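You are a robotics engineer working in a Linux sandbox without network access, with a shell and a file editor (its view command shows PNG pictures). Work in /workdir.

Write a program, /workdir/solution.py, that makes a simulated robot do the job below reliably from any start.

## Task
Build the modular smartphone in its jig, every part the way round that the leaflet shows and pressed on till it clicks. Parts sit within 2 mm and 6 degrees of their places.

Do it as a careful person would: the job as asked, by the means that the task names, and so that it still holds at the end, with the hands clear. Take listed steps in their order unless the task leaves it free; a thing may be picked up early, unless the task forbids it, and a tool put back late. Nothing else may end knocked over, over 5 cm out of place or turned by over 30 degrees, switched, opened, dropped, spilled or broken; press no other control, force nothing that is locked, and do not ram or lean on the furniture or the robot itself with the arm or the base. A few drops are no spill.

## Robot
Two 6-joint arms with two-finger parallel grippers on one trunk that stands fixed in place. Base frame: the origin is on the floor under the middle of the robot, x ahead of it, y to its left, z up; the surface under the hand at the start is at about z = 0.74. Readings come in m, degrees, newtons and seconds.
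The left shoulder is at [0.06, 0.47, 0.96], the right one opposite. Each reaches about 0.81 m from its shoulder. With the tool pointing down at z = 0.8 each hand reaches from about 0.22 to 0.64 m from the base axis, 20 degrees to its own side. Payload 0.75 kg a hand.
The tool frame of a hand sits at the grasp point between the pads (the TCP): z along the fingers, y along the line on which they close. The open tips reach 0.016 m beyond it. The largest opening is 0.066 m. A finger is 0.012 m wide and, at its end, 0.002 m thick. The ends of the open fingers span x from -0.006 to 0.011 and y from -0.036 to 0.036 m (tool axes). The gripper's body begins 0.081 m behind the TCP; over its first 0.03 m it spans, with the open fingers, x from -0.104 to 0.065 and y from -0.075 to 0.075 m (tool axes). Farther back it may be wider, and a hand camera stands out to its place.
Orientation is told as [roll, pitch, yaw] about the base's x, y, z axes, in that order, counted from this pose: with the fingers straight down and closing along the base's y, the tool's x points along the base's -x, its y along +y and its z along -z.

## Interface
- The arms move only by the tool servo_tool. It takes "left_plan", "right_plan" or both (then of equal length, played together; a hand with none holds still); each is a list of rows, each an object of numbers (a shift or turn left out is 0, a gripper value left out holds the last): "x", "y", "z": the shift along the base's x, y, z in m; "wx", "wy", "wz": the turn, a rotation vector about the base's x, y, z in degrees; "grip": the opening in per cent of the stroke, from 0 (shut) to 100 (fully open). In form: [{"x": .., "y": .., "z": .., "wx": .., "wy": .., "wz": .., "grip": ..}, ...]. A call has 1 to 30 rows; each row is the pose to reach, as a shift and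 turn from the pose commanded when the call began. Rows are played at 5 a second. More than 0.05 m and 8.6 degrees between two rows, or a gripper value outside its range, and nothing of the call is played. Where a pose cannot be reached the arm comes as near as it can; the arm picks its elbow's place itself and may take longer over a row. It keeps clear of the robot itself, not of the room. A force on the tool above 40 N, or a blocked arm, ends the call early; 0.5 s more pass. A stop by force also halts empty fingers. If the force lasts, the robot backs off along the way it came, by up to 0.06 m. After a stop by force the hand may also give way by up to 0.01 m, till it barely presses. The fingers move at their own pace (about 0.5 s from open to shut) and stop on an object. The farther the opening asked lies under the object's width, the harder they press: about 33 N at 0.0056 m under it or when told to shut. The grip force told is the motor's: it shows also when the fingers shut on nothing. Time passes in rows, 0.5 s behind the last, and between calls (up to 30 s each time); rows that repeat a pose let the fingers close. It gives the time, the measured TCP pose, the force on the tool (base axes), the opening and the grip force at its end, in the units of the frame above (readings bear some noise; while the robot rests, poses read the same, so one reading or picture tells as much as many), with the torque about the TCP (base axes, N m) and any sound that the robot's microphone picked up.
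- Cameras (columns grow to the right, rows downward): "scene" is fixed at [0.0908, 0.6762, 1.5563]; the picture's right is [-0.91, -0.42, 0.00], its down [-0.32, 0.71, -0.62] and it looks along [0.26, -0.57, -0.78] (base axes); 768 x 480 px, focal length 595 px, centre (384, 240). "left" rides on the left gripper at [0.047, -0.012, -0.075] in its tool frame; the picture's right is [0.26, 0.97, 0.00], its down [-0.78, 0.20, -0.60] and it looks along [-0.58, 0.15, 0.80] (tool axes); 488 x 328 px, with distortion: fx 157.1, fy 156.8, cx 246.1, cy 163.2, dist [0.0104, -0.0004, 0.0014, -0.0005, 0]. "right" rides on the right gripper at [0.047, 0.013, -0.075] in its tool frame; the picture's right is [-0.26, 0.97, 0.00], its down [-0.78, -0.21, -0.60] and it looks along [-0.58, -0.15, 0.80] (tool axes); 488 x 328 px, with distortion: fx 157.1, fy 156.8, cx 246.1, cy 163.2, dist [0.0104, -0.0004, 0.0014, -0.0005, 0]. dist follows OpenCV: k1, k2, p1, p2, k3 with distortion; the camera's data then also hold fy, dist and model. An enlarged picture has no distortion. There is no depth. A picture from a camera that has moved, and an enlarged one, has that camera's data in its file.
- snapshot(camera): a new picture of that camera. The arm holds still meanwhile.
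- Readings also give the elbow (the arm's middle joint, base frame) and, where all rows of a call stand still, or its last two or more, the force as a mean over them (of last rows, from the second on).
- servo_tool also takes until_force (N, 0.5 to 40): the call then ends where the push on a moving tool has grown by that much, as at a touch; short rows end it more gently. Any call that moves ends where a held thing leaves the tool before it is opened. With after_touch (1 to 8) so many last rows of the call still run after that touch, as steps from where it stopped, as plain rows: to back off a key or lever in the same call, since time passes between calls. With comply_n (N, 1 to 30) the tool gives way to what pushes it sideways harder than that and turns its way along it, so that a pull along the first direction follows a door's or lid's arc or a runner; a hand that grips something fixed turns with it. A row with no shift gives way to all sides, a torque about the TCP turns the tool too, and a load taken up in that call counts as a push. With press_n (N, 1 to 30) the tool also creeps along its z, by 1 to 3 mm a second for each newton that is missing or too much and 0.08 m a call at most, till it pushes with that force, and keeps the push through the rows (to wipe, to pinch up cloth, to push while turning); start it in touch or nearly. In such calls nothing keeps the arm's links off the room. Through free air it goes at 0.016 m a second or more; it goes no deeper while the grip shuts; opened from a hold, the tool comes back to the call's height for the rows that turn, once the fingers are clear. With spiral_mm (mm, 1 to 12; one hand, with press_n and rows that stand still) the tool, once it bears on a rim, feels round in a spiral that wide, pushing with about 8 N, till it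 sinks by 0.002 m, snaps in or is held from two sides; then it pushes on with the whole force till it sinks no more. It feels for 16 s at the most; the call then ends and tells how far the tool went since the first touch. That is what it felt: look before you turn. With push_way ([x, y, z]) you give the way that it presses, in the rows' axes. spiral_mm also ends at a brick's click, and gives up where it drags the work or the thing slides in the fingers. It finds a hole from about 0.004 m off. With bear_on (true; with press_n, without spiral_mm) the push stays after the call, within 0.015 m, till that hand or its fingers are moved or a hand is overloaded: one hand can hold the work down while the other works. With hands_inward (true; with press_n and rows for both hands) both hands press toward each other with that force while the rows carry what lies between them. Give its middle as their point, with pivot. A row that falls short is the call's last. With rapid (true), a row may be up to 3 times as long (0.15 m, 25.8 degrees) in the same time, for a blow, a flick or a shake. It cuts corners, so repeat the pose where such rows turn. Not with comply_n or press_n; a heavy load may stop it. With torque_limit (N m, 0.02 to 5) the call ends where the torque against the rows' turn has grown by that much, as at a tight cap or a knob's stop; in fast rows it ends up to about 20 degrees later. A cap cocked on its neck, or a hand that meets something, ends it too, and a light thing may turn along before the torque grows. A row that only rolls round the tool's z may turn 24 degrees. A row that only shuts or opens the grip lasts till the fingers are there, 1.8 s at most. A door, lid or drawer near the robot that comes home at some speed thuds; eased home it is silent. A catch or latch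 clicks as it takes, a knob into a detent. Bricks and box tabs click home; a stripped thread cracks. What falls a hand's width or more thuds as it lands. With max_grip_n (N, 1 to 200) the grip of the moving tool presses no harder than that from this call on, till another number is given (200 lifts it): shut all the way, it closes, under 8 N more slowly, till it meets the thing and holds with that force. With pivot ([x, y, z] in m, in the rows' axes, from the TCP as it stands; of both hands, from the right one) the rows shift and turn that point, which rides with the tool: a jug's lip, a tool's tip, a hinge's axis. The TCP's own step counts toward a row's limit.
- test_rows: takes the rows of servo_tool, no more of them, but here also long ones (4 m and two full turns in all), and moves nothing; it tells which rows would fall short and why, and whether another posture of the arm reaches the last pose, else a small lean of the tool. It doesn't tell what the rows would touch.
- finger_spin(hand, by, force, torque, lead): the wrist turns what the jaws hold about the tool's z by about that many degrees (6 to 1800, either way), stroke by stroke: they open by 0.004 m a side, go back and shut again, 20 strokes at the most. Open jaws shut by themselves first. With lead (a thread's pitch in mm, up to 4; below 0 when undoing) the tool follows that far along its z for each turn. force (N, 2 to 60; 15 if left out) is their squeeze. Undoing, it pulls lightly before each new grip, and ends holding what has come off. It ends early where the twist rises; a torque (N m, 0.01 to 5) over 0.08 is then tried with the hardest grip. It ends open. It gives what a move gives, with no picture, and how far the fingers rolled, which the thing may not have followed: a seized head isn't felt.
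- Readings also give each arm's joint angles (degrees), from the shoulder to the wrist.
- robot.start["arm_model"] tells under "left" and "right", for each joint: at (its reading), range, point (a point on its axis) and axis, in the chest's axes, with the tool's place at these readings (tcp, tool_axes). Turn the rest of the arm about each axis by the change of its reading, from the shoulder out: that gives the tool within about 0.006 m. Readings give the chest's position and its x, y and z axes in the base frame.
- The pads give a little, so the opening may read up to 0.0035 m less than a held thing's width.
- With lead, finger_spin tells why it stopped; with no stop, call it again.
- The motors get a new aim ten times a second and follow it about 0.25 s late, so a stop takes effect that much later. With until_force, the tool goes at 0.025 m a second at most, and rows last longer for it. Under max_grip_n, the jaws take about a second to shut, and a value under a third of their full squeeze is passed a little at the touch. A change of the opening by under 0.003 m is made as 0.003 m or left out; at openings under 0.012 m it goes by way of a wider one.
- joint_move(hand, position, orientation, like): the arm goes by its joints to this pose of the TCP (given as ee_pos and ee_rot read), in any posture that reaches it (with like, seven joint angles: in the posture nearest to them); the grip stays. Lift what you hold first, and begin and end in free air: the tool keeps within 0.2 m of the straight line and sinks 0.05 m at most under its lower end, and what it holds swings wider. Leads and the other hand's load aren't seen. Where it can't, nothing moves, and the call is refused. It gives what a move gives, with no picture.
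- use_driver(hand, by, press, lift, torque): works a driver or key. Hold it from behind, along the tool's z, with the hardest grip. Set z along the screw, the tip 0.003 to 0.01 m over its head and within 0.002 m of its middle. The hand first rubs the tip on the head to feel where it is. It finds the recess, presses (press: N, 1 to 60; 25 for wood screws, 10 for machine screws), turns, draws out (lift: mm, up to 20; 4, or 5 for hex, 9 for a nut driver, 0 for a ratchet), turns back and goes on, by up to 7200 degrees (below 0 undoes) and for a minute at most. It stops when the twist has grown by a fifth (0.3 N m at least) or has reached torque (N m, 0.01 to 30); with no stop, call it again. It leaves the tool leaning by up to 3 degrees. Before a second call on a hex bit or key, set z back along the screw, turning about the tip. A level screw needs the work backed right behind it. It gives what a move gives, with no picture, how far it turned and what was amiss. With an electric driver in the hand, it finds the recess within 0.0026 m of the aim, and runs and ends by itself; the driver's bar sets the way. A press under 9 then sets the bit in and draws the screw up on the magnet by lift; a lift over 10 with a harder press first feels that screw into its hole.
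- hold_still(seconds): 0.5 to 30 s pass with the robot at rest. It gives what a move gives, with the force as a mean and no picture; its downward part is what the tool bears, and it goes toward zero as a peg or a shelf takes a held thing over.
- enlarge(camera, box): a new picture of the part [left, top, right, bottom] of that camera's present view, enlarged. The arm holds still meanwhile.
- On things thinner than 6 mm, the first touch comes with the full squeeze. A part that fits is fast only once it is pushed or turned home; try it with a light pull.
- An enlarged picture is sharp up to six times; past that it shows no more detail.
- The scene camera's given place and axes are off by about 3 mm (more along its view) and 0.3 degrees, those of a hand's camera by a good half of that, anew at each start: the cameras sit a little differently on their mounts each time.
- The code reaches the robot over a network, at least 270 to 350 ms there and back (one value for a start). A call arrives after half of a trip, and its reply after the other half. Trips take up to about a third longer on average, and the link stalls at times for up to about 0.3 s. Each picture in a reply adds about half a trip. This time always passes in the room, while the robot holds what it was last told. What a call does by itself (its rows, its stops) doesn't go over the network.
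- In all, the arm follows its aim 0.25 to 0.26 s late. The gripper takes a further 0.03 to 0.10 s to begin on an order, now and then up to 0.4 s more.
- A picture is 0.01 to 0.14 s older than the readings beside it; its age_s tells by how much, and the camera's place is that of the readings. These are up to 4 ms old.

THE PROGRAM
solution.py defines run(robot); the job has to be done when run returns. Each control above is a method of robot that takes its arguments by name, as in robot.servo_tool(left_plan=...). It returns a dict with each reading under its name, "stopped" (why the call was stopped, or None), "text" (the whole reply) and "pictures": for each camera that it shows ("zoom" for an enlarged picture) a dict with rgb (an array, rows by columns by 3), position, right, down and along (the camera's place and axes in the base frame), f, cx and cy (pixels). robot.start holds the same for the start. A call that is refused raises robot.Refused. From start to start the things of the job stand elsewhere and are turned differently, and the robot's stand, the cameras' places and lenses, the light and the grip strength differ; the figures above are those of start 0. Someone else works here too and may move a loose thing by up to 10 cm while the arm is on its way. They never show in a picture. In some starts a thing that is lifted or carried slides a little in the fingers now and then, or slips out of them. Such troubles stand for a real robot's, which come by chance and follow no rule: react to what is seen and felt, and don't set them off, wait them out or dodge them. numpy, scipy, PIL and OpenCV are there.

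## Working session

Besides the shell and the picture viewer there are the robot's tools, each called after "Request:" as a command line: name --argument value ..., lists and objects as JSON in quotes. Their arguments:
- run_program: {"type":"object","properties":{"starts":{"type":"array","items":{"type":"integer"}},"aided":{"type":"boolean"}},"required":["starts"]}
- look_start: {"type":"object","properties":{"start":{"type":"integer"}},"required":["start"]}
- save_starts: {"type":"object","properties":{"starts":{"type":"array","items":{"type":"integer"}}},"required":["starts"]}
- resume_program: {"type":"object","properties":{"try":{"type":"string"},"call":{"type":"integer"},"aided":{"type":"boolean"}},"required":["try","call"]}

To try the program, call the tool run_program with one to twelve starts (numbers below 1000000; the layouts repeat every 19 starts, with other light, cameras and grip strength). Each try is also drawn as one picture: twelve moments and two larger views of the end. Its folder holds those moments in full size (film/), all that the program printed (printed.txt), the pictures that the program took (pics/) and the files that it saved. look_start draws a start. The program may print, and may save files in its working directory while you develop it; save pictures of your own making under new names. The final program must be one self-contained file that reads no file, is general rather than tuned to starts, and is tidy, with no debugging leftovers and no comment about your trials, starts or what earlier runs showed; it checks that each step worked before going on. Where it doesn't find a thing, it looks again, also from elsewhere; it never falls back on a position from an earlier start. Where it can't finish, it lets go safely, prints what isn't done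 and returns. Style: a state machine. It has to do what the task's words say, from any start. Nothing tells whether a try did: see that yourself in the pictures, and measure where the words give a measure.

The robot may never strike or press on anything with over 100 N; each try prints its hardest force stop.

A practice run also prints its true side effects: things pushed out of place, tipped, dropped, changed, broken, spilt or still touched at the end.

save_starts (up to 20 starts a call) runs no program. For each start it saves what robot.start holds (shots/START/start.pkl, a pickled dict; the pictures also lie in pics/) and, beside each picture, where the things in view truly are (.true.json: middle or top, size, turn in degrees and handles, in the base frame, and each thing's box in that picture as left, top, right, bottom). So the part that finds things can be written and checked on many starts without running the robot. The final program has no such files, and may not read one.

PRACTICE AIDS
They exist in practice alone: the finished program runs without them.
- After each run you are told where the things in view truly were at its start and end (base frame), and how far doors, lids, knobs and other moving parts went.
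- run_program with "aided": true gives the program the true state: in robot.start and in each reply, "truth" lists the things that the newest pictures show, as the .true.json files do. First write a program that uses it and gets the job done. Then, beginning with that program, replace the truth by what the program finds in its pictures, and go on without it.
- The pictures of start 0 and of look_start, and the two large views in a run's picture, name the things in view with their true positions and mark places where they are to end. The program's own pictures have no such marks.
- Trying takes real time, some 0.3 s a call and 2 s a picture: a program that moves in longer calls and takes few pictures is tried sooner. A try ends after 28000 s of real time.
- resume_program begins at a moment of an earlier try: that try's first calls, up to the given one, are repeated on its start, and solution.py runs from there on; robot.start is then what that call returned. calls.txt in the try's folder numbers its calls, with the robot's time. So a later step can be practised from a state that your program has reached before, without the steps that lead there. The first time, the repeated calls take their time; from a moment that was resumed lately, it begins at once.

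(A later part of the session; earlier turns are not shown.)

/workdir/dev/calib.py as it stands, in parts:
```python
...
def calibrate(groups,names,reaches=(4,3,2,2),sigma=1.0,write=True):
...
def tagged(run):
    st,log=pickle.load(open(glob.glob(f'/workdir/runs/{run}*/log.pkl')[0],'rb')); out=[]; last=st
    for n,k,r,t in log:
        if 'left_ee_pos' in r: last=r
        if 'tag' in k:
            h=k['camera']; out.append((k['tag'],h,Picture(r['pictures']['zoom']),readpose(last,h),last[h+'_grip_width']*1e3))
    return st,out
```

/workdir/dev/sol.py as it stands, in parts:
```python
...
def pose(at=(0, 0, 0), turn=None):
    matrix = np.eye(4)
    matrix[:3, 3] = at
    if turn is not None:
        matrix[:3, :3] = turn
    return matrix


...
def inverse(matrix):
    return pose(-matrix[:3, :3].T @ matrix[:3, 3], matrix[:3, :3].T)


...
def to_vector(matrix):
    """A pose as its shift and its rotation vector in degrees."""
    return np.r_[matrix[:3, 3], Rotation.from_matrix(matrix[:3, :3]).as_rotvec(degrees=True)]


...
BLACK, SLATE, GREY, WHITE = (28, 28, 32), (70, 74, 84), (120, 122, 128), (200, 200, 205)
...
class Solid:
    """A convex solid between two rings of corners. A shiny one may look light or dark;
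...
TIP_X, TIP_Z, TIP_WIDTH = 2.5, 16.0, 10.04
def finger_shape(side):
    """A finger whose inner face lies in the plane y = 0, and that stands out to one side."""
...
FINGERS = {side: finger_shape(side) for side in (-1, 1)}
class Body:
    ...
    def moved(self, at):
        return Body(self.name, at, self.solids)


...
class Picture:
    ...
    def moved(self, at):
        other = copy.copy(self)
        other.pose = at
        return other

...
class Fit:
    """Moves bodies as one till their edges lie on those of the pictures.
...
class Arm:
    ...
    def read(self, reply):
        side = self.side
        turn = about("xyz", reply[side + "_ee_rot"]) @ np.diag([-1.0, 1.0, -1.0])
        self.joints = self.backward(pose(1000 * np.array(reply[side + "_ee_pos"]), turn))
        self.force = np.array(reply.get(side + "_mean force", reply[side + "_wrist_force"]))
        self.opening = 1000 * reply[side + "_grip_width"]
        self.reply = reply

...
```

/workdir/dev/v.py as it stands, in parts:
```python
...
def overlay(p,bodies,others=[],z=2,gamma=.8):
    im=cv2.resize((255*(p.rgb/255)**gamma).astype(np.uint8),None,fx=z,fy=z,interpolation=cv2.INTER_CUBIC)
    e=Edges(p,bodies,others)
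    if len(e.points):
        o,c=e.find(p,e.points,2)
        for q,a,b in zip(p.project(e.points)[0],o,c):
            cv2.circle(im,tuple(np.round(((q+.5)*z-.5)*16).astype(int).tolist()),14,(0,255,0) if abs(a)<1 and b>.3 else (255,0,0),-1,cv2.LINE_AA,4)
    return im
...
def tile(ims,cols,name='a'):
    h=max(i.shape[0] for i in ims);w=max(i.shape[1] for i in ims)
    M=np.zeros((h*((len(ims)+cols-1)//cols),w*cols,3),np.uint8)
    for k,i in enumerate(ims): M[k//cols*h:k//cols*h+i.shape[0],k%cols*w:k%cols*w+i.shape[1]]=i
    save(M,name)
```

```bash
cd /workdir && cat solution.py dev/x.py dev/v.py dev/u.py dev/calib.py; cat tmp/id3.py tmp/id4.py tmp/id5.py tmp/id6.py tmp/lay.py tmp/reach2.py tmp/c1.py
```

```text
import sys; sys.path.insert(0,'/workdir/dev')
from x import *
def run(robot):
    x=X(robot)
    try: body(x,robot)
    finally: x.save()
def body(x,robot):
    x.go('left',[.42,.14,.88],[0,0,0])
    E={'x':.010,'y':.0,'z':.012,'wz':3,'wx':1}
    def probe(tag):
        x.call('servo_tool',left_plan=[E]*2+[{'z':0}]*4,comply_n=30); x.log[-1][1]['tag']=tag
    def S(tag,seq,**k):
        for rows in seq:
            x.call('servo_tool',left_plan=rows,**k); x.log[-1][1]['tag']='-'; probe(tag)
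    for i in range(5): probe('probe')
    S('c x.5',[[{'x':.0005}]*2]*12,comply_n=30)
    S('c +-2',[[{'x':.002*s}]*2 for s in(1,-1)]*5,comply_n=30)
    S('c wy.3',[[{'wy':.3}]*2]*8,comply_n=30)
    S('p +-2',[[{'x':.002*s}]*2 for s in(1,-1)]*5)
    for i in range(12):
        x.call('servo_tool',left_plan=[E]*2+[{'x':-.0005}]*4,comply_n=30); x.log[-1][1]['tag']='long x-.5'
    S('c z-1',[[{'z':-.001}]*2]*10,comply_n=30)
import numpy as np, pickle, time
from scipy.spatial.transform import Rotation as Rot
R0=np.diag([-1.,1,-1])
def rot(rpy): return Rot.from_euler('xyz',rpy,degrees=True).as_matrix()@R0
class X:
    def __init__(s,robot):
        s.r=robot; s.last=robot.start; s.log=[]
    def pose(s,h): return np.array(s.last[h+'_ee_pos']),rot(s.last[h+'_ee_rot'])
    def call(s,name,**k):
        t=time.time(); r=getattr(s.r,name)(**k)
        s.log.append((name,k,r,time.time()-t))
        if 'left_ee_pos' in r: s.last=r
        return r
    def rel(s,h,d,w=(0,0,0),grip=None,step=.04,hold=0,**k):
        d=np.array(d,float);w=np.array(w,float)
        n=int(max(1,np.ceil(np.linalg.norm(d)/step),np.ceil(np.linalg.norm(w)/8)))
        rows=[]
        for i in list(range(1,n+1))+[n]*hold:
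            a=i/n; row=dict(zip(['x','y','z','wx','wy','wz'],map(float,[*(d*a),*(w*a)])))
            if grip is not None: row['grip']=grip
            rows.append(row)
        return s.call('servo_tool',**{h+'_plan':rows},**k)
    def go(s,h,p,rpy,**k):
        q,R=s.pose(h)
        return s.rel(h,np.array(p)-q,Rot.from_matrix(rot(rpy)@R.T).as_rotvec(degrees=True),**k)
    def zoom(s,cam,u,v,z):
        W,H=(768,480) if cam=='scene' else (488,328)
        u=float(np.clip(u,W/2/z+.01,W-W/2/z-.01)); v=float(np.clip(v,H/2/z+.01,H-H/2/z-.01))
        return s.call('enlarge',camera=cam,box=[u-W/2/z,v-H/2/z,u+W/2/z,v+H/2/z])['pictures']['zoom']
    def show(s,h,tag=''):
        r=s.last
        print(tag,r['time'],r[h+'_ee_pos'],r[h+'_ee_rot'],'F',r[h+'_wrist_force'],'g',r[h+'_grip_width'],r[h+'_grasp_force'],r['stopped'])
    def save(s): pickle.dump((s.r.start,s.log),open('log.pkl','wb'))
def proj(p,P):
    d=np.array(P)-p['position']
    return p['cx']+p['f']*(d@p['right'])/(d@p['along']),p['cy']+p['f']*(d@p['down'])/(d@p['along'])
SH={'left':np.array([.06,.47,.96]),'right':np.array([.06,-.47,.96])}
L1,L2,L3=.3059,.3,.1997
def Rz(a): c,s=np.cos(a),np.sin(a); return np.array([[c,-s,0],[s,c,0],[0,0,1]])
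def Ry(a): c,s=np.cos(a),np.sin(a); return np.array([[c,0,s],[0,1,0],[-s,0,c]])
def fk(h,q):
    """q radians: azimuth, upper arm from vertical, elbow bend, roll, pitch, twist"""
    A=Rz(q[0])@Ry(q[1]); B=A@Ry(q[2]); R=B@Rz(q[3])@Ry(q[4])@Rz(q[5])
    return SH[h]+L1*A[:,2]+L2*B[:,2]+L3*R[:,2],R
def ik(h,p,R):
    w=p-L3*R[:,2]-SH[h]; d=np.linalg.norm(w)
    q0=np.arctan2(w[1],w[0]); q2=np.arccos(np.clip((d*d-L1*L1-L2*L2)/(2*L1*L2),-1,1))
    q1=np.arctan2(np.hypot(w[0],w[1]),w[2])-np.arctan2(L2*np.sin(q2),L1+L2*np.cos(q2))
    M=(Rz(q0)@Ry(q1+q2)).T@R
    return np.array([q0,q1,q2,np.arctan2(M[1,2],M[0,2]),np.arccos(M[2,2]),np.arctan2(M[2,1],-M[2,0])])
import sys; sys.path.insert(0,'/workdir/dev')
import build; build.build()
from sol import *
import pickle,glob,json,time
from u import load,save
np.set_printoptions(precision=2,suppress=True,linewidth=200)
TN={'slim black battery':'battery','green logic board':'logic board','blue socket board':'socket board','large silver camera':'silver camera','gold camera':'gold camera','small red camera':'red camera','grey earpiece':'earpiece','black speaker box':'speaker','white card reader':'card reader','purple headphone module':'headphone module','copper vibration module':'vibration module','chip shield':'chip shield','amber flex strip':'flex strip','orange back shell':'back shell','black lens bezel':'lens bezel','smartphone frame':'jig'}
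def truth(things):
    return {TN[t['name']]:flat(t['centre'][0]*1e3,t['centre'][1]*1e3,t['foot_top_z'][0]*1e3+(FLOOR_HEIGHT-14 if 'frame' in t['name'] else 0),t['yaw']) for t in things if t['name'] in TN}
def readpose(r,h): return pose(1e3*np.array(r[h+'_ee_pos']),Rotation.from_euler('xyz',r[h+'_ee_rot'],degrees=True).as_matrix()@np.diag([-1.,1,-1]))
def overlay(p,bodies,others=[],z=2,gamma=.8):
    im=cv2.resize((255*(p.rgb/255)**gamma).astype(np.uint8),None,fx=z,fy=z,interpolation=cv2.INTER_CUBIC)
    e=Edges(p,bodies,others)
    if len(e.points):
        o,c=e.find(p,e.points,2)
        for q,a,b in zip(p.project(e.points)[0],o,c):
            cv2.circle(im,tuple(np.round(((q+.5)*z-.5)*16).astype(int).tolist()),14,(0,255,0) if abs(a)<1 and b>.3 else (255,0,0),-1,cv2.LINE_AA,4)
    return im
def render(p,bodies):
    W,H=p.size; uv=np.dstack(np.meshgrid(np.arange(W),np.arange(H))).reshape(-1,2).astype(float)
    return Cast(p,uv,bodies).colour.reshape(H,W,3)
def tile(ims,cols,name='a'):
    h=max(i.shape[0] for i in ims);w=max(i.shape[1] for i in ims)
    M=np.zeros((h*((len(ims)+cols-1)//cols),w*cols,3),np.uint8)
    for k,i in enumerate(ims): M[k//cols*h:k//cols*h+i.shape[0],k%cols*w:k%cols*w+i.shape[1]]=i
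    save(M,name)
import numpy as np, cv2, json, pickle
from PIL import Image
def load(path):
    p={k:(np.array(v) if isinstance(v,list) else v) for k,v in json.load(open(path+'.json')).items()}
    p['rgb']=np.array(Image.open(path+'.png').convert('RGB')); return p
def projs(p,P):
    d=P-p['position']; z=d@p['along']
    return np.stack([p['cx']+p['f']*(d@p['right'])/z-.5,p['cy']+p['f']*(d@p['down'])/z-.5],-1)
def rect(p,c,yaw,w,h,res):
    """top view, part x right, part y up; w,h,res in mm"""
    xs=(np.arange(int(w/res))+.5)*res-w/2; ys=h/2-(np.arange(int(h/res))+.5)*res
    Xg,Yg=np.meshgrid(xs,ys); a=np.radians(yaw)
    P=np.stack([c[0]+(np.cos(a)*Xg-np.sin(a)*Yg)/1e3,c[1]+(np.sin(a)*Xg+np.cos(a)*Yg)/1e3,np.full_like(Xg,c[2])],-1)
    uv=projs(p,P).astype(np.float32)
    return cv2.remap(p['rgb'],uv[...,0],uv[...,1],cv2.INTER_CUBIC)
def grid(im,w,h,res,step=10,tick=1):
    im=im.copy()
    for x in range(-int(w/2/tick)*tick,int(w/2)+1,tick):
        u=int((x+w/2)/res); L=im.shape[0] if x%step==0 else 6
        im[:L,u:u+1]=im[:L,u:u+1]*.6+np.array([0,255,255])*.4
        if x%step==0: cv2.putText(im,str(x),(u+2,18),0,.45,(255,0,255),1)
    for y in range(-int(h/2/tick)*tick,int(h/2)+1,tick):
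        v=int((h/2-y)/res); L=im.shape[1] if y%step==0 else 6
        im[v:v+1,:L]=im[v:v+1,:L]*.6+np.array([0,255,255])*.4
        if y%step==0: cv2.putText(im,str(y),(8,v-2),0,.45,(255,0,255),1)
    return im
def save(im,n): Image.fromarray(np.uint8(im)).save('/workdir/tmp/'+n+'.png')
"""joint fit of template parameters. group = dict(views=[(picture,[(shape,pose)],others)], frame, doubt, M)"""
from v import *
import sol
def shapes(P):
    ns={}; exec(open('/workdir/dev/p0_head.py').read()+build.models(P,True),ns)
    S=dict(ns['SHAPES']); S['f-1']=ns['FINGERS'][-1]; S['f1']=ns['FINGERS'][1]; return S
def ends(solids):
    ss=[s for s in solids if not s.vague]
    return np.vstack([s.corners[s.edges[:,0]] for s in ss]),np.vstack([s.corners[s.edges[:,1]] for s in ss])
def calibrate(groups,names,reaches=(4,3,2,2),sigma=1.0,write=True):
    P=build.params(); P0=dict(P)
    for reach in reaches:
        S=shapes(P); E0={k:ends(v) for k,v in S.items()}; dE=[]
        for n in names:
            S2=shapes({**P,n:P[n]+.01}); dE.append({k:[(a-b)/.01 for a,b in zip(ends(v),E0[k])] for k,v in S2.items()})
        N=len(names); H=np.eye(N)/sigma**2; g=np.array([P0[n]-P[n] for n in names])/sigma**2; sc=[]
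        for G in groups:
            mk=lambda:[(p,[Body(k,G['M']@T,S[k]) for k,T in bs],ot) for p,bs,ot in G['views']]
            fit=Fit(mk(),G['M']@G['frame'],G['doubt'],(reach,)); G['M']=fit.motion@G['M']; sc.append(fit.score); G['score']=fit.score
            A=[];B=[];r=[];w=[]
            for p,bodies,ot in mk():
                e=Edges(p,bodies,ot)
                if not len(e.points): continue
                o,c=e.find(p,e.points,reach); gw=e.slopes(p,e.points,np.eye(4))[:,:3]
                J=np.zeros((len(o),N))
                for j in range(N):
                    a,b=[np.vstack([dE[j][b.name][i]@b.pose[:3,:3].T for b in bodies]) for i in(0,1)]
                    J[:,j]=np.sum(gw*(a[e.edge]*(1-e.share[:,None])+b[e.edge]*e.share[:,None]),1)
                A.append(e.slopes(p,e.points,G['M']@G['frame']));B.append(J);r.append(o);w.append(c/(1+(o/(.6*reach))**2)**2)
            A,B,r,w=np.vstack(A),np.vstack(B),np.concatenate(r),np.concatenate(w)
            Haa=A.T@(w[:,None]*A)+np.diag(1/np.array(G['doubt'],float)**2);Hab=A.T@(w[:,None]*B);K=np.linalg.solve(Haa,Hab)
            H+=B.T@(w[:,None]*B)-Hab.T@K; g+=B.T@(w*r)-K.T@(A.T@(w*r))
        d=np.linalg.solve(H,g)
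        for n,x in zip(names,d): P[n]+=x
        print('reach',reach,'score %.3f min %.3f'%(np.mean(sc),np.min(sc)))
    sd=np.sqrt(np.diag(np.linalg.inv(H)))
    print(', '.join('%s %g>%.2f(%.2f)'%(n,P0[n],P[n],s) for n,s in zip(names,sd)))
    if write: build.setp(**{n:round(P[n],2) for n in names})
    return shapes(P)
CAMS={'left':pose((47.09,-11.61,-75.3),Rotation.from_matrix([[0.25608,-0.77672,-0.57544],[0.96665,0.20483,0.1537],[-0.00152,-0.59561,0.80327]]).as_matrix())}
def tagged(run):
    st,log=pickle.load(open(glob.glob(f'/workdir/runs/{run}*/log.pkl')[0],'rb')); out=[]; last=st
    for n,k,r,t in log:
        if 'left_ee_pos' in r: last=r
        if 'tag' in k:
            h=k['camera']; out.append((k['tag'],h,Picture(r['pictures']['zoom']),readpose(last,h),last[h+'_grip_width']*1e3))
    return st,out
import sys,glob; sys.path.insert(0,'dev')
from x import *
np.set_printoptions(precision=2,suppress=True,linewidth=200)
st,log=pickle.load(open(glob.glob(f'runs/{sys.argv[1]}*/log.pkl')[0],'rb')); h='left'; q0=None; t0=0
for n,k,r,t in log[1:]:
    q=np.degrees(ik(h,np.array(r[h+'_ee_pos']),rot(r[h+'_ee_rot'])))
    if q0 is None: q0=q; p0=np.array(r[h+'_ee_pos'])
    print(k['tag'],'%.1f'%(r['time']-t0),' '.join('%.1f'%v for v in (r[h+'_ee_pos']-p0)*1e3),'|',' '.join('%.2f'%v for v in q-q0),'|',' '.join('%.1f'%v for v in r.get(h+'_mean force',r[h+'_wrist_force']))); t0=r['time']
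import sys,glob,pickle,numpy as np
np.set_printoptions(precision=2,suppress=True,linewidth=200)
out=pickle.load(open(glob.glob(f'runs/{sys.argv[1]}*/log.pkl')[0],'rb'))
for key in sorted({o[:2] for o in out}):
    E=np.array([o[3] for o in out if o[:2]==key]); print(key)
    print(' xy',np.sqrt((E[...,:2]**2).sum(2).mean(0)),'\n z ',np.sqrt((E[...,2]**2).mean(0)),'mean',E[...,2].mean(0),'\n tilt',np.sqrt((E[...,3:5]**2).sum(2).mean(0)),'yaw',np.sqrt((E[...,5]**2).mean(0)))
import sys,glob,itertools; sys.path.insert(0,'dev')
from x import *
np.set_printoptions(precision=2,suppress=True,linewidth=200)
st,log=pickle.load(open(glob.glob(f'runs/{sys.argv[1]}*/log.pkl')[0],'rb')); h='left'
log=[l for l in log[1:] if l[1]['tag']!='-']
for tag,g in itertools.groupby(log,lambda l:l[1]['tag']):
    g=list(g); P=np.array([np.r_[np.array(r[h+'_ee_pos'])*1e3,r[h+'_ee_rot'],r.get(h+'_mean force',r[h+'_wrist_force'])] for n,k,r,t in g])
    print(tag,'dt %.1f real %.2f'%(g[-1][2]['time']-g[-2][2]['time'],g[-1][3]),'sd of diff/1.41',np.diff(P[2:],axis=0).std(0)/1.41)
    for j in range(6): print("   ",P[:,j]-[420,140,880,0,0,0][j])
import sys,glob,pickle,numpy as np
np.set_printoptions(precision=2,suppress=True,linewidth=200)
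log=pickle.load(open(glob.glob(f'runs/{sys.argv[1]}*/log2.pkl')[0],'rb'))
for (q0,l0),aims,q,l,F,t in log[int(sys.argv[2]):int(sys.argv[3])]:
    print('dc',aims[-1]-q0-l0,'dq',q-q0,'lead',l,F)
import sys; sys.path.insert(0,'dev')
from v import *
def layout(s):
    T={}
    st=pickle.load(open(f'shots/{s}/start.pkl','rb'))
    for f in glob.glob(f'shots/{s}/pics/*.true.json')+glob.glob(f'shots/{s}/*.true.json'):
        d=json.load(open(f)); d=d if isinstance(d,list) else d.get('things',d)
        T.update(truth(d))
    for name in BOARDS:
        A=np.array([[*xy] for p,xy in BOARDS[name].items() if p in T],float); B=np.array([T[p][:2,3] for p in BOARDS[name] if p in T])
        if len(A)<2: print('no board',s,name); continue
        a,b=A-A.mean(0),B-B.mean(0); yaw=np.degrees(np.arctan2(np.sum(a[:,0]*b[:,1]-a[:,1]*b[:,0]),np.sum(a*b)))
        M=flat(0,0,740,yaw); M[:2,3]=B.mean(0)-M[:2,:2]@A.mean(0); T[name]=M
        for p,(x,y) in BOARDS[name].items(): T[p]=M@flat(x,y,12)
    return st,T
if __name__=='__main__':
  for s in range(19):
    st,T=layout(s)
    print(s,*['%s (%d,%d,%d)'%(n[:5],*T[n][:2,3],yaw_of(T[n])) if n in T else n+' ?' for n in('jig','left board','right board','battery','back shell')])
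  print(json.dumps(st['arm_model']['left']))
import sys; sys.path.insert(0,'dev')
from v import *
LL=pickle.load(open('tmp/layouts.pkl','rb'))
SH={'L':np.array([60,470,960.]),'R':np.array([60,-470,960.])}
PL={**POCKETS,'chip shield':(-45,-17),'flex strip':(9.5,3.8),'back shell':(6,0),'lens bezel':(-52,22)}
def dist(h,P,ax,t):
    d=np.array([np.sin(np.radians(t)),0,np.cos(np.radians(t))]) if ax=='y' else np.array([0,np.sin(np.radians(t)),np.cos(np.radians(t))])
    return np.linalg.norm(apply(P,d*215.7+[0,0,2])-SH[h])
D=float(sys.argv[1])
print('      '+' '.join(n[:9].ljust(9) for n in PL))
for s,T in LL.items():
    row=[]
    for n,(x,y) in PL.items():
        A=T[n] if n in T else None; B=T['jig']@flat(x,y,0)
        best=[]
        for h in SH:
            for ax in ('y',) if n=='flex strip' else 'xy':
                for t in sorted(range(-60,61),key=abs):
                    if max(dist(h,A,ax,t),dist(h,B,ax,t))<D: best.append((abs(t),h,ax)); break
        def need(P): 
            return min([(abs(t),h) for h in SH for ax in 'xy' for t in range(-60,61) if dist(h,P,ax,t)<D])
        b=min(best) if best else (99,'-','-')
        row.append(('%d%s%s'%b+('' if b[0]<12 else '/%d%s%d%s'%(*need(A),*need(B)))).ljust(9) if b[0] else ('.'+b[1]).ljust(9))
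    print('%2d'%s,'%d,%d'%tuple(T['jig'][:2,3]//10),' '.join(row))
import sys; sys.path.insert(0,'dev')
from calib import *
st,V=tagged('007')
groups=[]
for h in('left','right'):
    views=[]
    for tag,hh,p,tool,w in V:
        if tag=='finger' and hh==h and w>1:
            views.append((p.moved(inverse(tool)@p.pose),[('f%d'%s,pose((0,s*w/2,0))) for s in(-1,1)],[]))
    print(views[0][0].pose)
    G=dict(views=views,frame=pose((0,0,16)),doubt=[3,3,3,.2,.2,.2],M=np.eye(4))
    G['M']=Fit([(p,[Body(k,T,FINGERS[int(k[1:])]) for k,T in bs],[]) for p,bs,_ in views],G['frame'],G['doubt'],(16,10,6)).motion
    groups.append(G)
S=calibrate(groups,'tipw fi0 fo0 fb1 ff1 fi1 fo1 ff2'.split(),(8,8,6,4,3,2,2),sigma=3)
ims=[]
for G in groups:
    print(to_vector(inverse(G['frame'])@G['M']@G['frame']))
    for p,bs,_ in G['views'][::2]: ims.append(overlay(p,[Body(k,G['M']@T,S[k]) for k,T in bs],z=1.05,gamma=.55))
tile(ims,3)
```

View /workdir/start0/pics/000_scene.png

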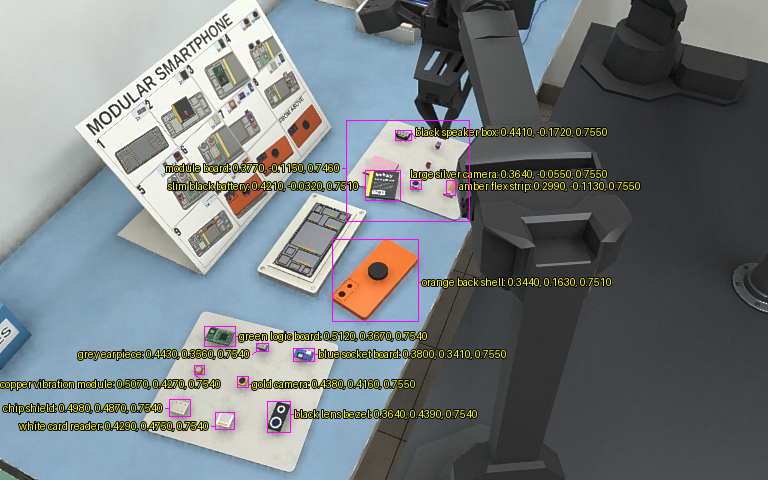

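```bash
cd /workdir && ls runs/007_start3 runs/007_start3/pics | head -120; cat runs/016_start3/calls.txt | head -20; cat shots/3/pics/000_scene.true.json | head -c 3000
```

```text
runs/007_start3:
calls.txt
film
film.png
log.pkl
pics
printed.txt
solution.py

runs/007_start3/pics:
000_left.json
000_left.png
000_right.json
000_right.png
000_scene.json
000_scene.png
006_zoom.json
006_zoom.png
007_zoom.json
007_zoom.png
011_zoom.json
011_zoom.png
012_zoom.json
012_zoom.png
016_zoom.json
016_zoom.png
017_zoom.json
017_zoom.png
021_zoom.json
021_zoom.png
022_zoom.json
022_zoom.png
026_zoom.json
026_zoom.png
027_zoom.json
027_zoom.png
031_zoom.json
031_zoom.png
032_zoom.json
032_zoom.png
036_zoom.json
036_zoom.png
037_zoom.json
037_zoom.png
041_zoom.json
041_zoom.png
042_zoom.json
042_zoom.png
046_zoom.json
046_zoom.png
047_zoom.json
047_zoom.png
051_zoom.json
051_zoom.png
052_zoom.json
052_zoom.png
056_zoom.json
056_zoom.png
057_zoom.json
057_zoom.png
061_zoom.json
061_zoom.png
062_zoom.json
062_zoom.png
066_zoom.json
066_zoom.png
067_zoom.json
067_zoom.png
071_zoom.json
071_zoom.png
072_zoom.json
072_zoom.png
076_zoom.json
076_zoom.png
077_zoom.json
077_zoom.png
081_zoom.json
081_zoom.png
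082_zoom.json
082_zoom.png
086_zoom.json
086_zoom.png
087_zoom.json
087_zoom.png
091_zoom.json
091_zoom.png
092_zoom.json
092_zoom.png
096_zoom.json
096_zoom.png
098_zoom.json
098_zoom.png
101_zoom.json
101_zoom.png
103_zoom.json
103_zoom.png
105_zoom.json
105_zoom.png
108_zoom.json
108_zoom.png
115_zoom.json
115_zoom.png
116_zoom.json
116_zoom.png
120_zoom.json
120_zoom.png
121_zoom.json
121_zoom.png
125_zoom.json
125_zoom.png
126_zoom.json
126_zoom.png
129_zoom.json
129_zoom.png
130_zoom.json
130_zoom.png
134_zoom.json
134_zoom.png
135_zoom.json
135_zoom.png
1 1.9 s servo_tool
2 4.0 s servo_tool
3 6.0 s servo_tool
4 8.1 s servo_tool
5 10.1 s servo_tool
6 12.2 s servo_tool
7 13.4 s servo_tool
8 15.5 s servo_tool
9 16.7 s servo_tool
10 18.8 s servo_tool
11 20.1 s servo_tool
12 22.1 s servo_tool
13 23.4 s servo_tool
14 25.5 s servo_tool
15 26.8 s servo_tool
16 28.8 s servo_tool
17 30.1 s servo_tool
18 32.1 s servo_tool
19 33.4 s servo_tool
20 35.5 s servo_tool
{"time_s": 0.0, "things": [{"name": "slim black battery", "centre": [0.3, -0.275, 0.743], "size": [0.056, 0.06, 0.006], "yaw": -71.0, "tilt": 0, "foot_top_z": [0.74, 0.745], "box": [508, 151, 537, 169]}, {"name": "green logic board", "centre": [0.445, 0.375, 0.754], "size": [0.024, 0.04, 0.005], "yaw": -75.0, "tilt": 0, "foot_top_z": [0.752, 0.757], "box": [294, 338, 324, 355]}, {"name": "blue socket board", "centre": [0.316, 0.336, 0.755], "size": [0.015, 0.028, 0.006], "yaw": -75.0, "tilt": 0, "foot_top_z": [0.752, 0.758], "box": [388, 352, 408, 363]}, {"name": "large silver camera", "centre": [0.319, -0.009, 0.755], "size": [0.015, 0.015, 0.007], "yaw": -86.0, "tilt": 0, "foot_top_z": [0.752, 0.759], "box": [469, 218, 479, 227]}, {"name": "gold camera", "centre": [0.366, 0.416, 0.755], "size": [0.012, 0.012, 0.006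], "yaw": -75.0, "tilt": 0, "foot_top_z": [0.752, 0.758], "box": [336, 381, 347, 391]}, {"name": "small red camera", "centre": [0.323, -0.069, 0.755], "size": [0.009, 0.009, 0.006], "yaw": -86.0, "tilt": 0, "foot_top_z": [0.752, 0.758]}, {"name": "grey earpiece", "centre": [0.377, 0.357, 0.754], "size": [0.008, 0.016, 0.005], "yaw": -75.0, "tilt": 0, "foot_top_z": [0.752, 0.757], "box": [349, 349, 360, 357]}, {"name": "black speaker box", "centre": [0.407, -0.118, 0.755], "size": [0.018, 0.028, 0.006], "yaw": -86.0, "tilt": 0, "foot_top_z": [0.752, 0.757], "box": [443, 176, 459, 185]}, {"name": "white card reader", "centre": [0.351, 0.474, 0.754], "size": [0.018, 0.02, 0.004], "yaw": -75.0, "tilt": 0, "foot_top_z": [0.752, 0.756], "box": [321, 416, 339, 432]}, {"name": "purple headphone module", "centre": [0.333, -0.129, 0.755], "size": [0.014, 0.008, 0.006], "yaw": -86.0, "tilt": 0, "foot_top_z": [0.752, 0.757]}, {"name": "copper vibration module", "centre": [0.434, 0.434, 0.754], "size": [0.011, 0.011, 0.004], "yaw": -75.0, "tilt": 0, "foot_top_z": [0.752, 0.756], "box": [289, 374, 299, 383]}, {"name": "chip shield", "centre": [0.419, 0.492, 0.754], "size": [0.018, 0.022, 0.004], "yaw": -75.0, "tilt": 0, "foot_top_z": [0.752, 0.756], "box": [270, 408, 290, 423]}, {"name": "amber flex strip", "centre": [0.261, -0.074, 0.755], "size": [0.107, 0.007, 0.006], "yaw": -86.0, "tilt": 0, "foot_top_z": [0.752, 0.758], "box": [506, 196, 521, 230]}, {"name": "orange back shell", "centre": [0.3, 0.146, 0.751], "size": [0.152, 0.072, 0.022], "yaw": -73.0, "tilt": 0, "foot_top_z": [0.74, 0.762], "box": [429, 249, 476, 320]}, {"name": "black lens bezel", "centre": [0.29, 0.432, 0.754], "size": [0.04, 0.02, 0.004], "yaw": -75.0, "tilt": 0, "foot_top_z": [0.752, 0.756], "box": [375, 402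, 395, 432]}, {"name": "smartphone frame", "centre": [0.423, 0.14, 0.757], "size": [0.152, 0.072, 0.006], "yaw": -90.0, "tilt": 0, "foot_top_z": [0.754, 0.76], "box": [353, 224, 424, 288]}]}
```

```bash
cd /workdir && cat runs/007_start3/solution.py; cat tmp/mo.py; python tmp/mo.py tmp/a.png 3 488 runs/007_start3/pics/{000_left,006_zoom,007_zoom,011_zoom,012_zoom,096_zoom,098_zoom,101_zoom,103_zoom}.png
```

```text
import sys; sys.path.insert(0,'/workdir/dev')
from x import *
def run(robot):
    x=X(robot)
    try: body(x,robot)
    finally: x.save()
def body(x,robot):
    T={t['name']:t for t in robot.start['truth']}
    J=np.array([0.423,0.14,0.757])
    x.go('right',[0.3,-0.45,1.0],[0,0,0])
    def pic(tag,z=2.5,u=246,v=110):
        x.zoom(h,u,v,z); x.log[-1][1]['tag']=tag
    for h,names in (('left',['green logic board','blue socket board','gold camera','grey earpiece','white card reader','copper vibration module','chip shield','black lens bezel','orange back shell']),('right',['large silver camera','small red camera','black speaker box','purple headphone module','amber flex strip','slim black battery'])):
        x.go(h,np.array(T[names[0]]['centre'])+[0,0,.15],[0,0,0])
        for n in names:
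            for yaw in (0,90 if h=='left' else -90):
                x.go(h,np.array(T[n]['centre'])+[0,0,.05 if 'shell' in n else .035],[0,0,yaw+(T[n]['yaw']+90)]); x.call('hold_still',seconds=1)
                pic(n,2 if 'shell' in n else 2.5 if 'flex' in n or 'batt' in n else 4.5,v=116); pic(n,1.3)
        x.go(h,[.33,.41 if h=='left' else -.05,.86],[0,0,0])
        for g in (100,70,40,20,8,0):
            x.rel(h,[0,0,0],grip=g,hold=3); x.show(h); pic('finger',3,v=140)
        x.rel(h,[0,0,0],grip=100,hold=3)
        x.go(h,[.25,.7 if h=='left' else -.7,1],[0,0,0])
    sc=x.call('snapshot',camera='scene')['pictures']['scene']
    for n in ['gold camera','small red camera','orange back shell','slim black battery']:
        x.zoom('scene',*proj(sc,T[n]['centre']),3 if 'camera' in n else 6)
    x.zoom('scene',*proj(sc,J),5)
import sys, numpy as np
from PIL import Image, ImageDraw
# usage: mo.py out cols width files...
out,cols,w=sys.argv[1],int(sys.argv[2]),int(sys.argv[3])
fs=sys.argv[4:]
ims=[Image.open(f).convert('RGB') for f in fs]
h=max(int(i.height*w/i.width) for i in ims)
rows=(len(ims)+cols-1)//cols
M=Image.new('RGB',(cols*w,rows*h))
for k,(i,f) in enumerate(zip(ims,fs)):
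    i=i.resize((w,int(i.height*w/i.width)),Image.LANCZOS)
    ImageDraw.Draw(i).text((3,3),f.split('/')[-1][:-4],fill=(255,0,255))
    M.paste(i,((k%cols)*w,(k//cols)*h))
M.save(out)
```

View /workdir/tmp/a.png

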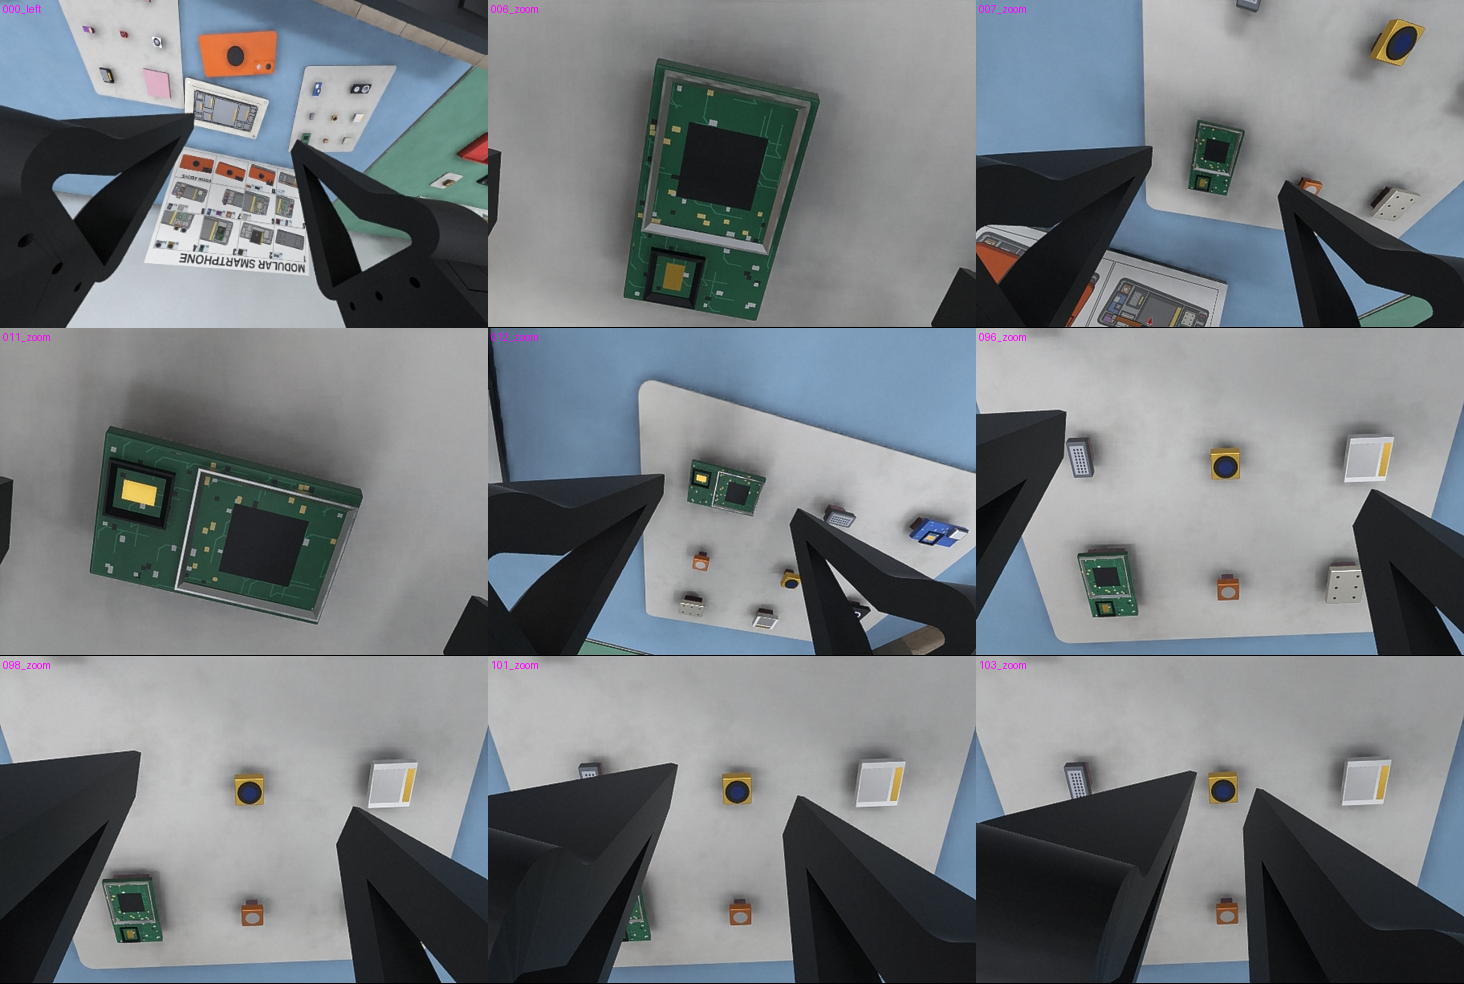

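```bash
cd /workdir && cat > tmp/t2.py <<'E'
import sys; sys.path.insert(0,'dev')
from calib import *
st,V=tagged('007')
ims=[]
for tag,hh,p,tool,w in V:
    if tag=='finger' and hh=='left':
        print(w)
        ims.append((255*(np.clip(p.rgb,0,255)/255)**.45).astype(np.uint8))
tile(ims,3)
E
python tmp/t2.py
```

```text
66.0
46.0
26.0
13.0
6.0
0.0
```

View /workdir/tmp/a.png

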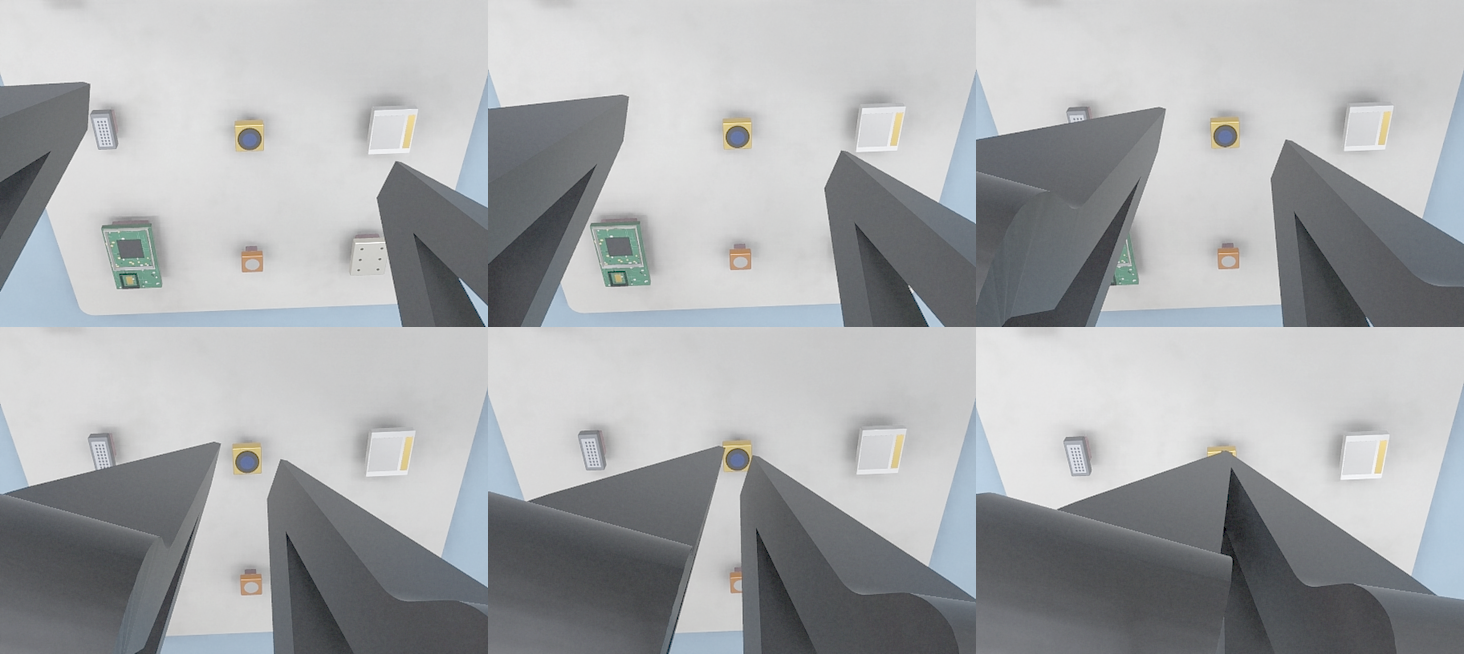

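```bash
cd /workdir && python - <<'E'
s=open('dev/p1_models.tpl').read()
a=s.index('def finger_shape'); b=s.index('FINGERS = ')
s=s[:a]+'''def finger_shape(side):
    """A finger whose inner face ends in the plane y = 0, and that stands out to one side."""
    back, front = TIP_X - TIP_WIDTH / 2, TIP_X + TIP_WIDTH / 2
    end = [(back, <fi0=0>, <fz0=16>), (front, <fi0>, TIP_Z), (<fx0=7.5>, <fo0=1.53>, <fz1=16>), (back, <fo0>, <fz0>)]
    middle = [(<fb1=-11>, <fi1=2.5>, -12), (<ff1=12>, <fi2=2.5>, -12), (<ff2=14>, <fo1=14>, -12), (<fb1>, <fo1>, -12)]
    root = [(x, y, z) for z, xs, ys in ((-60, (-26, 22), (5, 36)), (-12, (-10, 11), (3, 13))) for x in xs for y in ys]
    mirror = np.array([1, side, 1])
    return [Solid(mirror * middle, mirror * end, BLACK), Solid(mirror * root[:4], mirror * root[4:], BLACK, vague=True)]


'''+s[b:]
open('dev/p1_models.tpl','w').write(s)
E
cat > tmp/c1.py <<'E'
import sys; sys.path.insert(0,'dev')
from calib import *
st,V=tagged('007')
groups=[]
for h in('left','right'):
    views=[]
    for tag,hh,p,tool,w in V:
        if tag=='finger' and hh==h and w>10:
            views.append((p.moved(inverse(tool)@p.pose),[('f%d'%s,pose((0,s*w/2,0))) for s in(-1,1)],[]))
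    G=dict(views=views,frame=pose((0,0,16)),doubt=[3,3,3,.1,.1,.1],M=np.eye(4))
    G['M']=Fit([(p,[Body(k,T,FINGERS[int(k[1:])]) for k,T in bs],[]) for p,bs,_ in views],G['frame'],G['doubt'],(16,10,6)).motion
    groups.append(G)
S=calibrate(groups,'tipw fi0 fo0 fz0 fz1 fx0 fb1 ff1 fi1 fi2 fo1 ff2'.split(),(8,8,6,4,3,2,2),sigma=2)
ims=[]
for G in groups:
    print(to_vector(inverse(G['frame'])@G['M']@G['frame']))
    for p,bs,_ in G['views'][::3]: ims.append(overlay(p,[Body(k,G['M']@T,S[k]) for k,T in bs],z=1.5,gamma=.55))
tile(ims,2)
E
python tmp/c1.py
```

```text
reach 8 score 0.781 min 0.739
reach 8 score 0.791 min 0.747
reach 6 score 0.789 min 0.748
reach 4 score 0.794 min 0.757
reach 3 score 0.795 min 0.759
reach 2 score 0.792 min 0.760
reach 2 score 0.793 min 0.758
tipw 10.04>10.02(0.12), fi0 0>-0.08(0.02), fo0 1.53>1.47(0.21), fz0 16>15.61(0.23), fz1 16>16.30(0.57), fx0 7.5>7.39(0.17), fb1 -11>-11.39(0.14), ff1 12>12.79(0.88), fi1 2.5>2.58(0.03), fi2 2.5>1.68(0.04), fo1 14>13.99(0.11), ff2 14>13.77(0.09)
[ 1.22  0.23  1.24 -0.01  1.62  0.17]
[-1.89  0.56  0.89 -0.42  1.36 -0.78]
```

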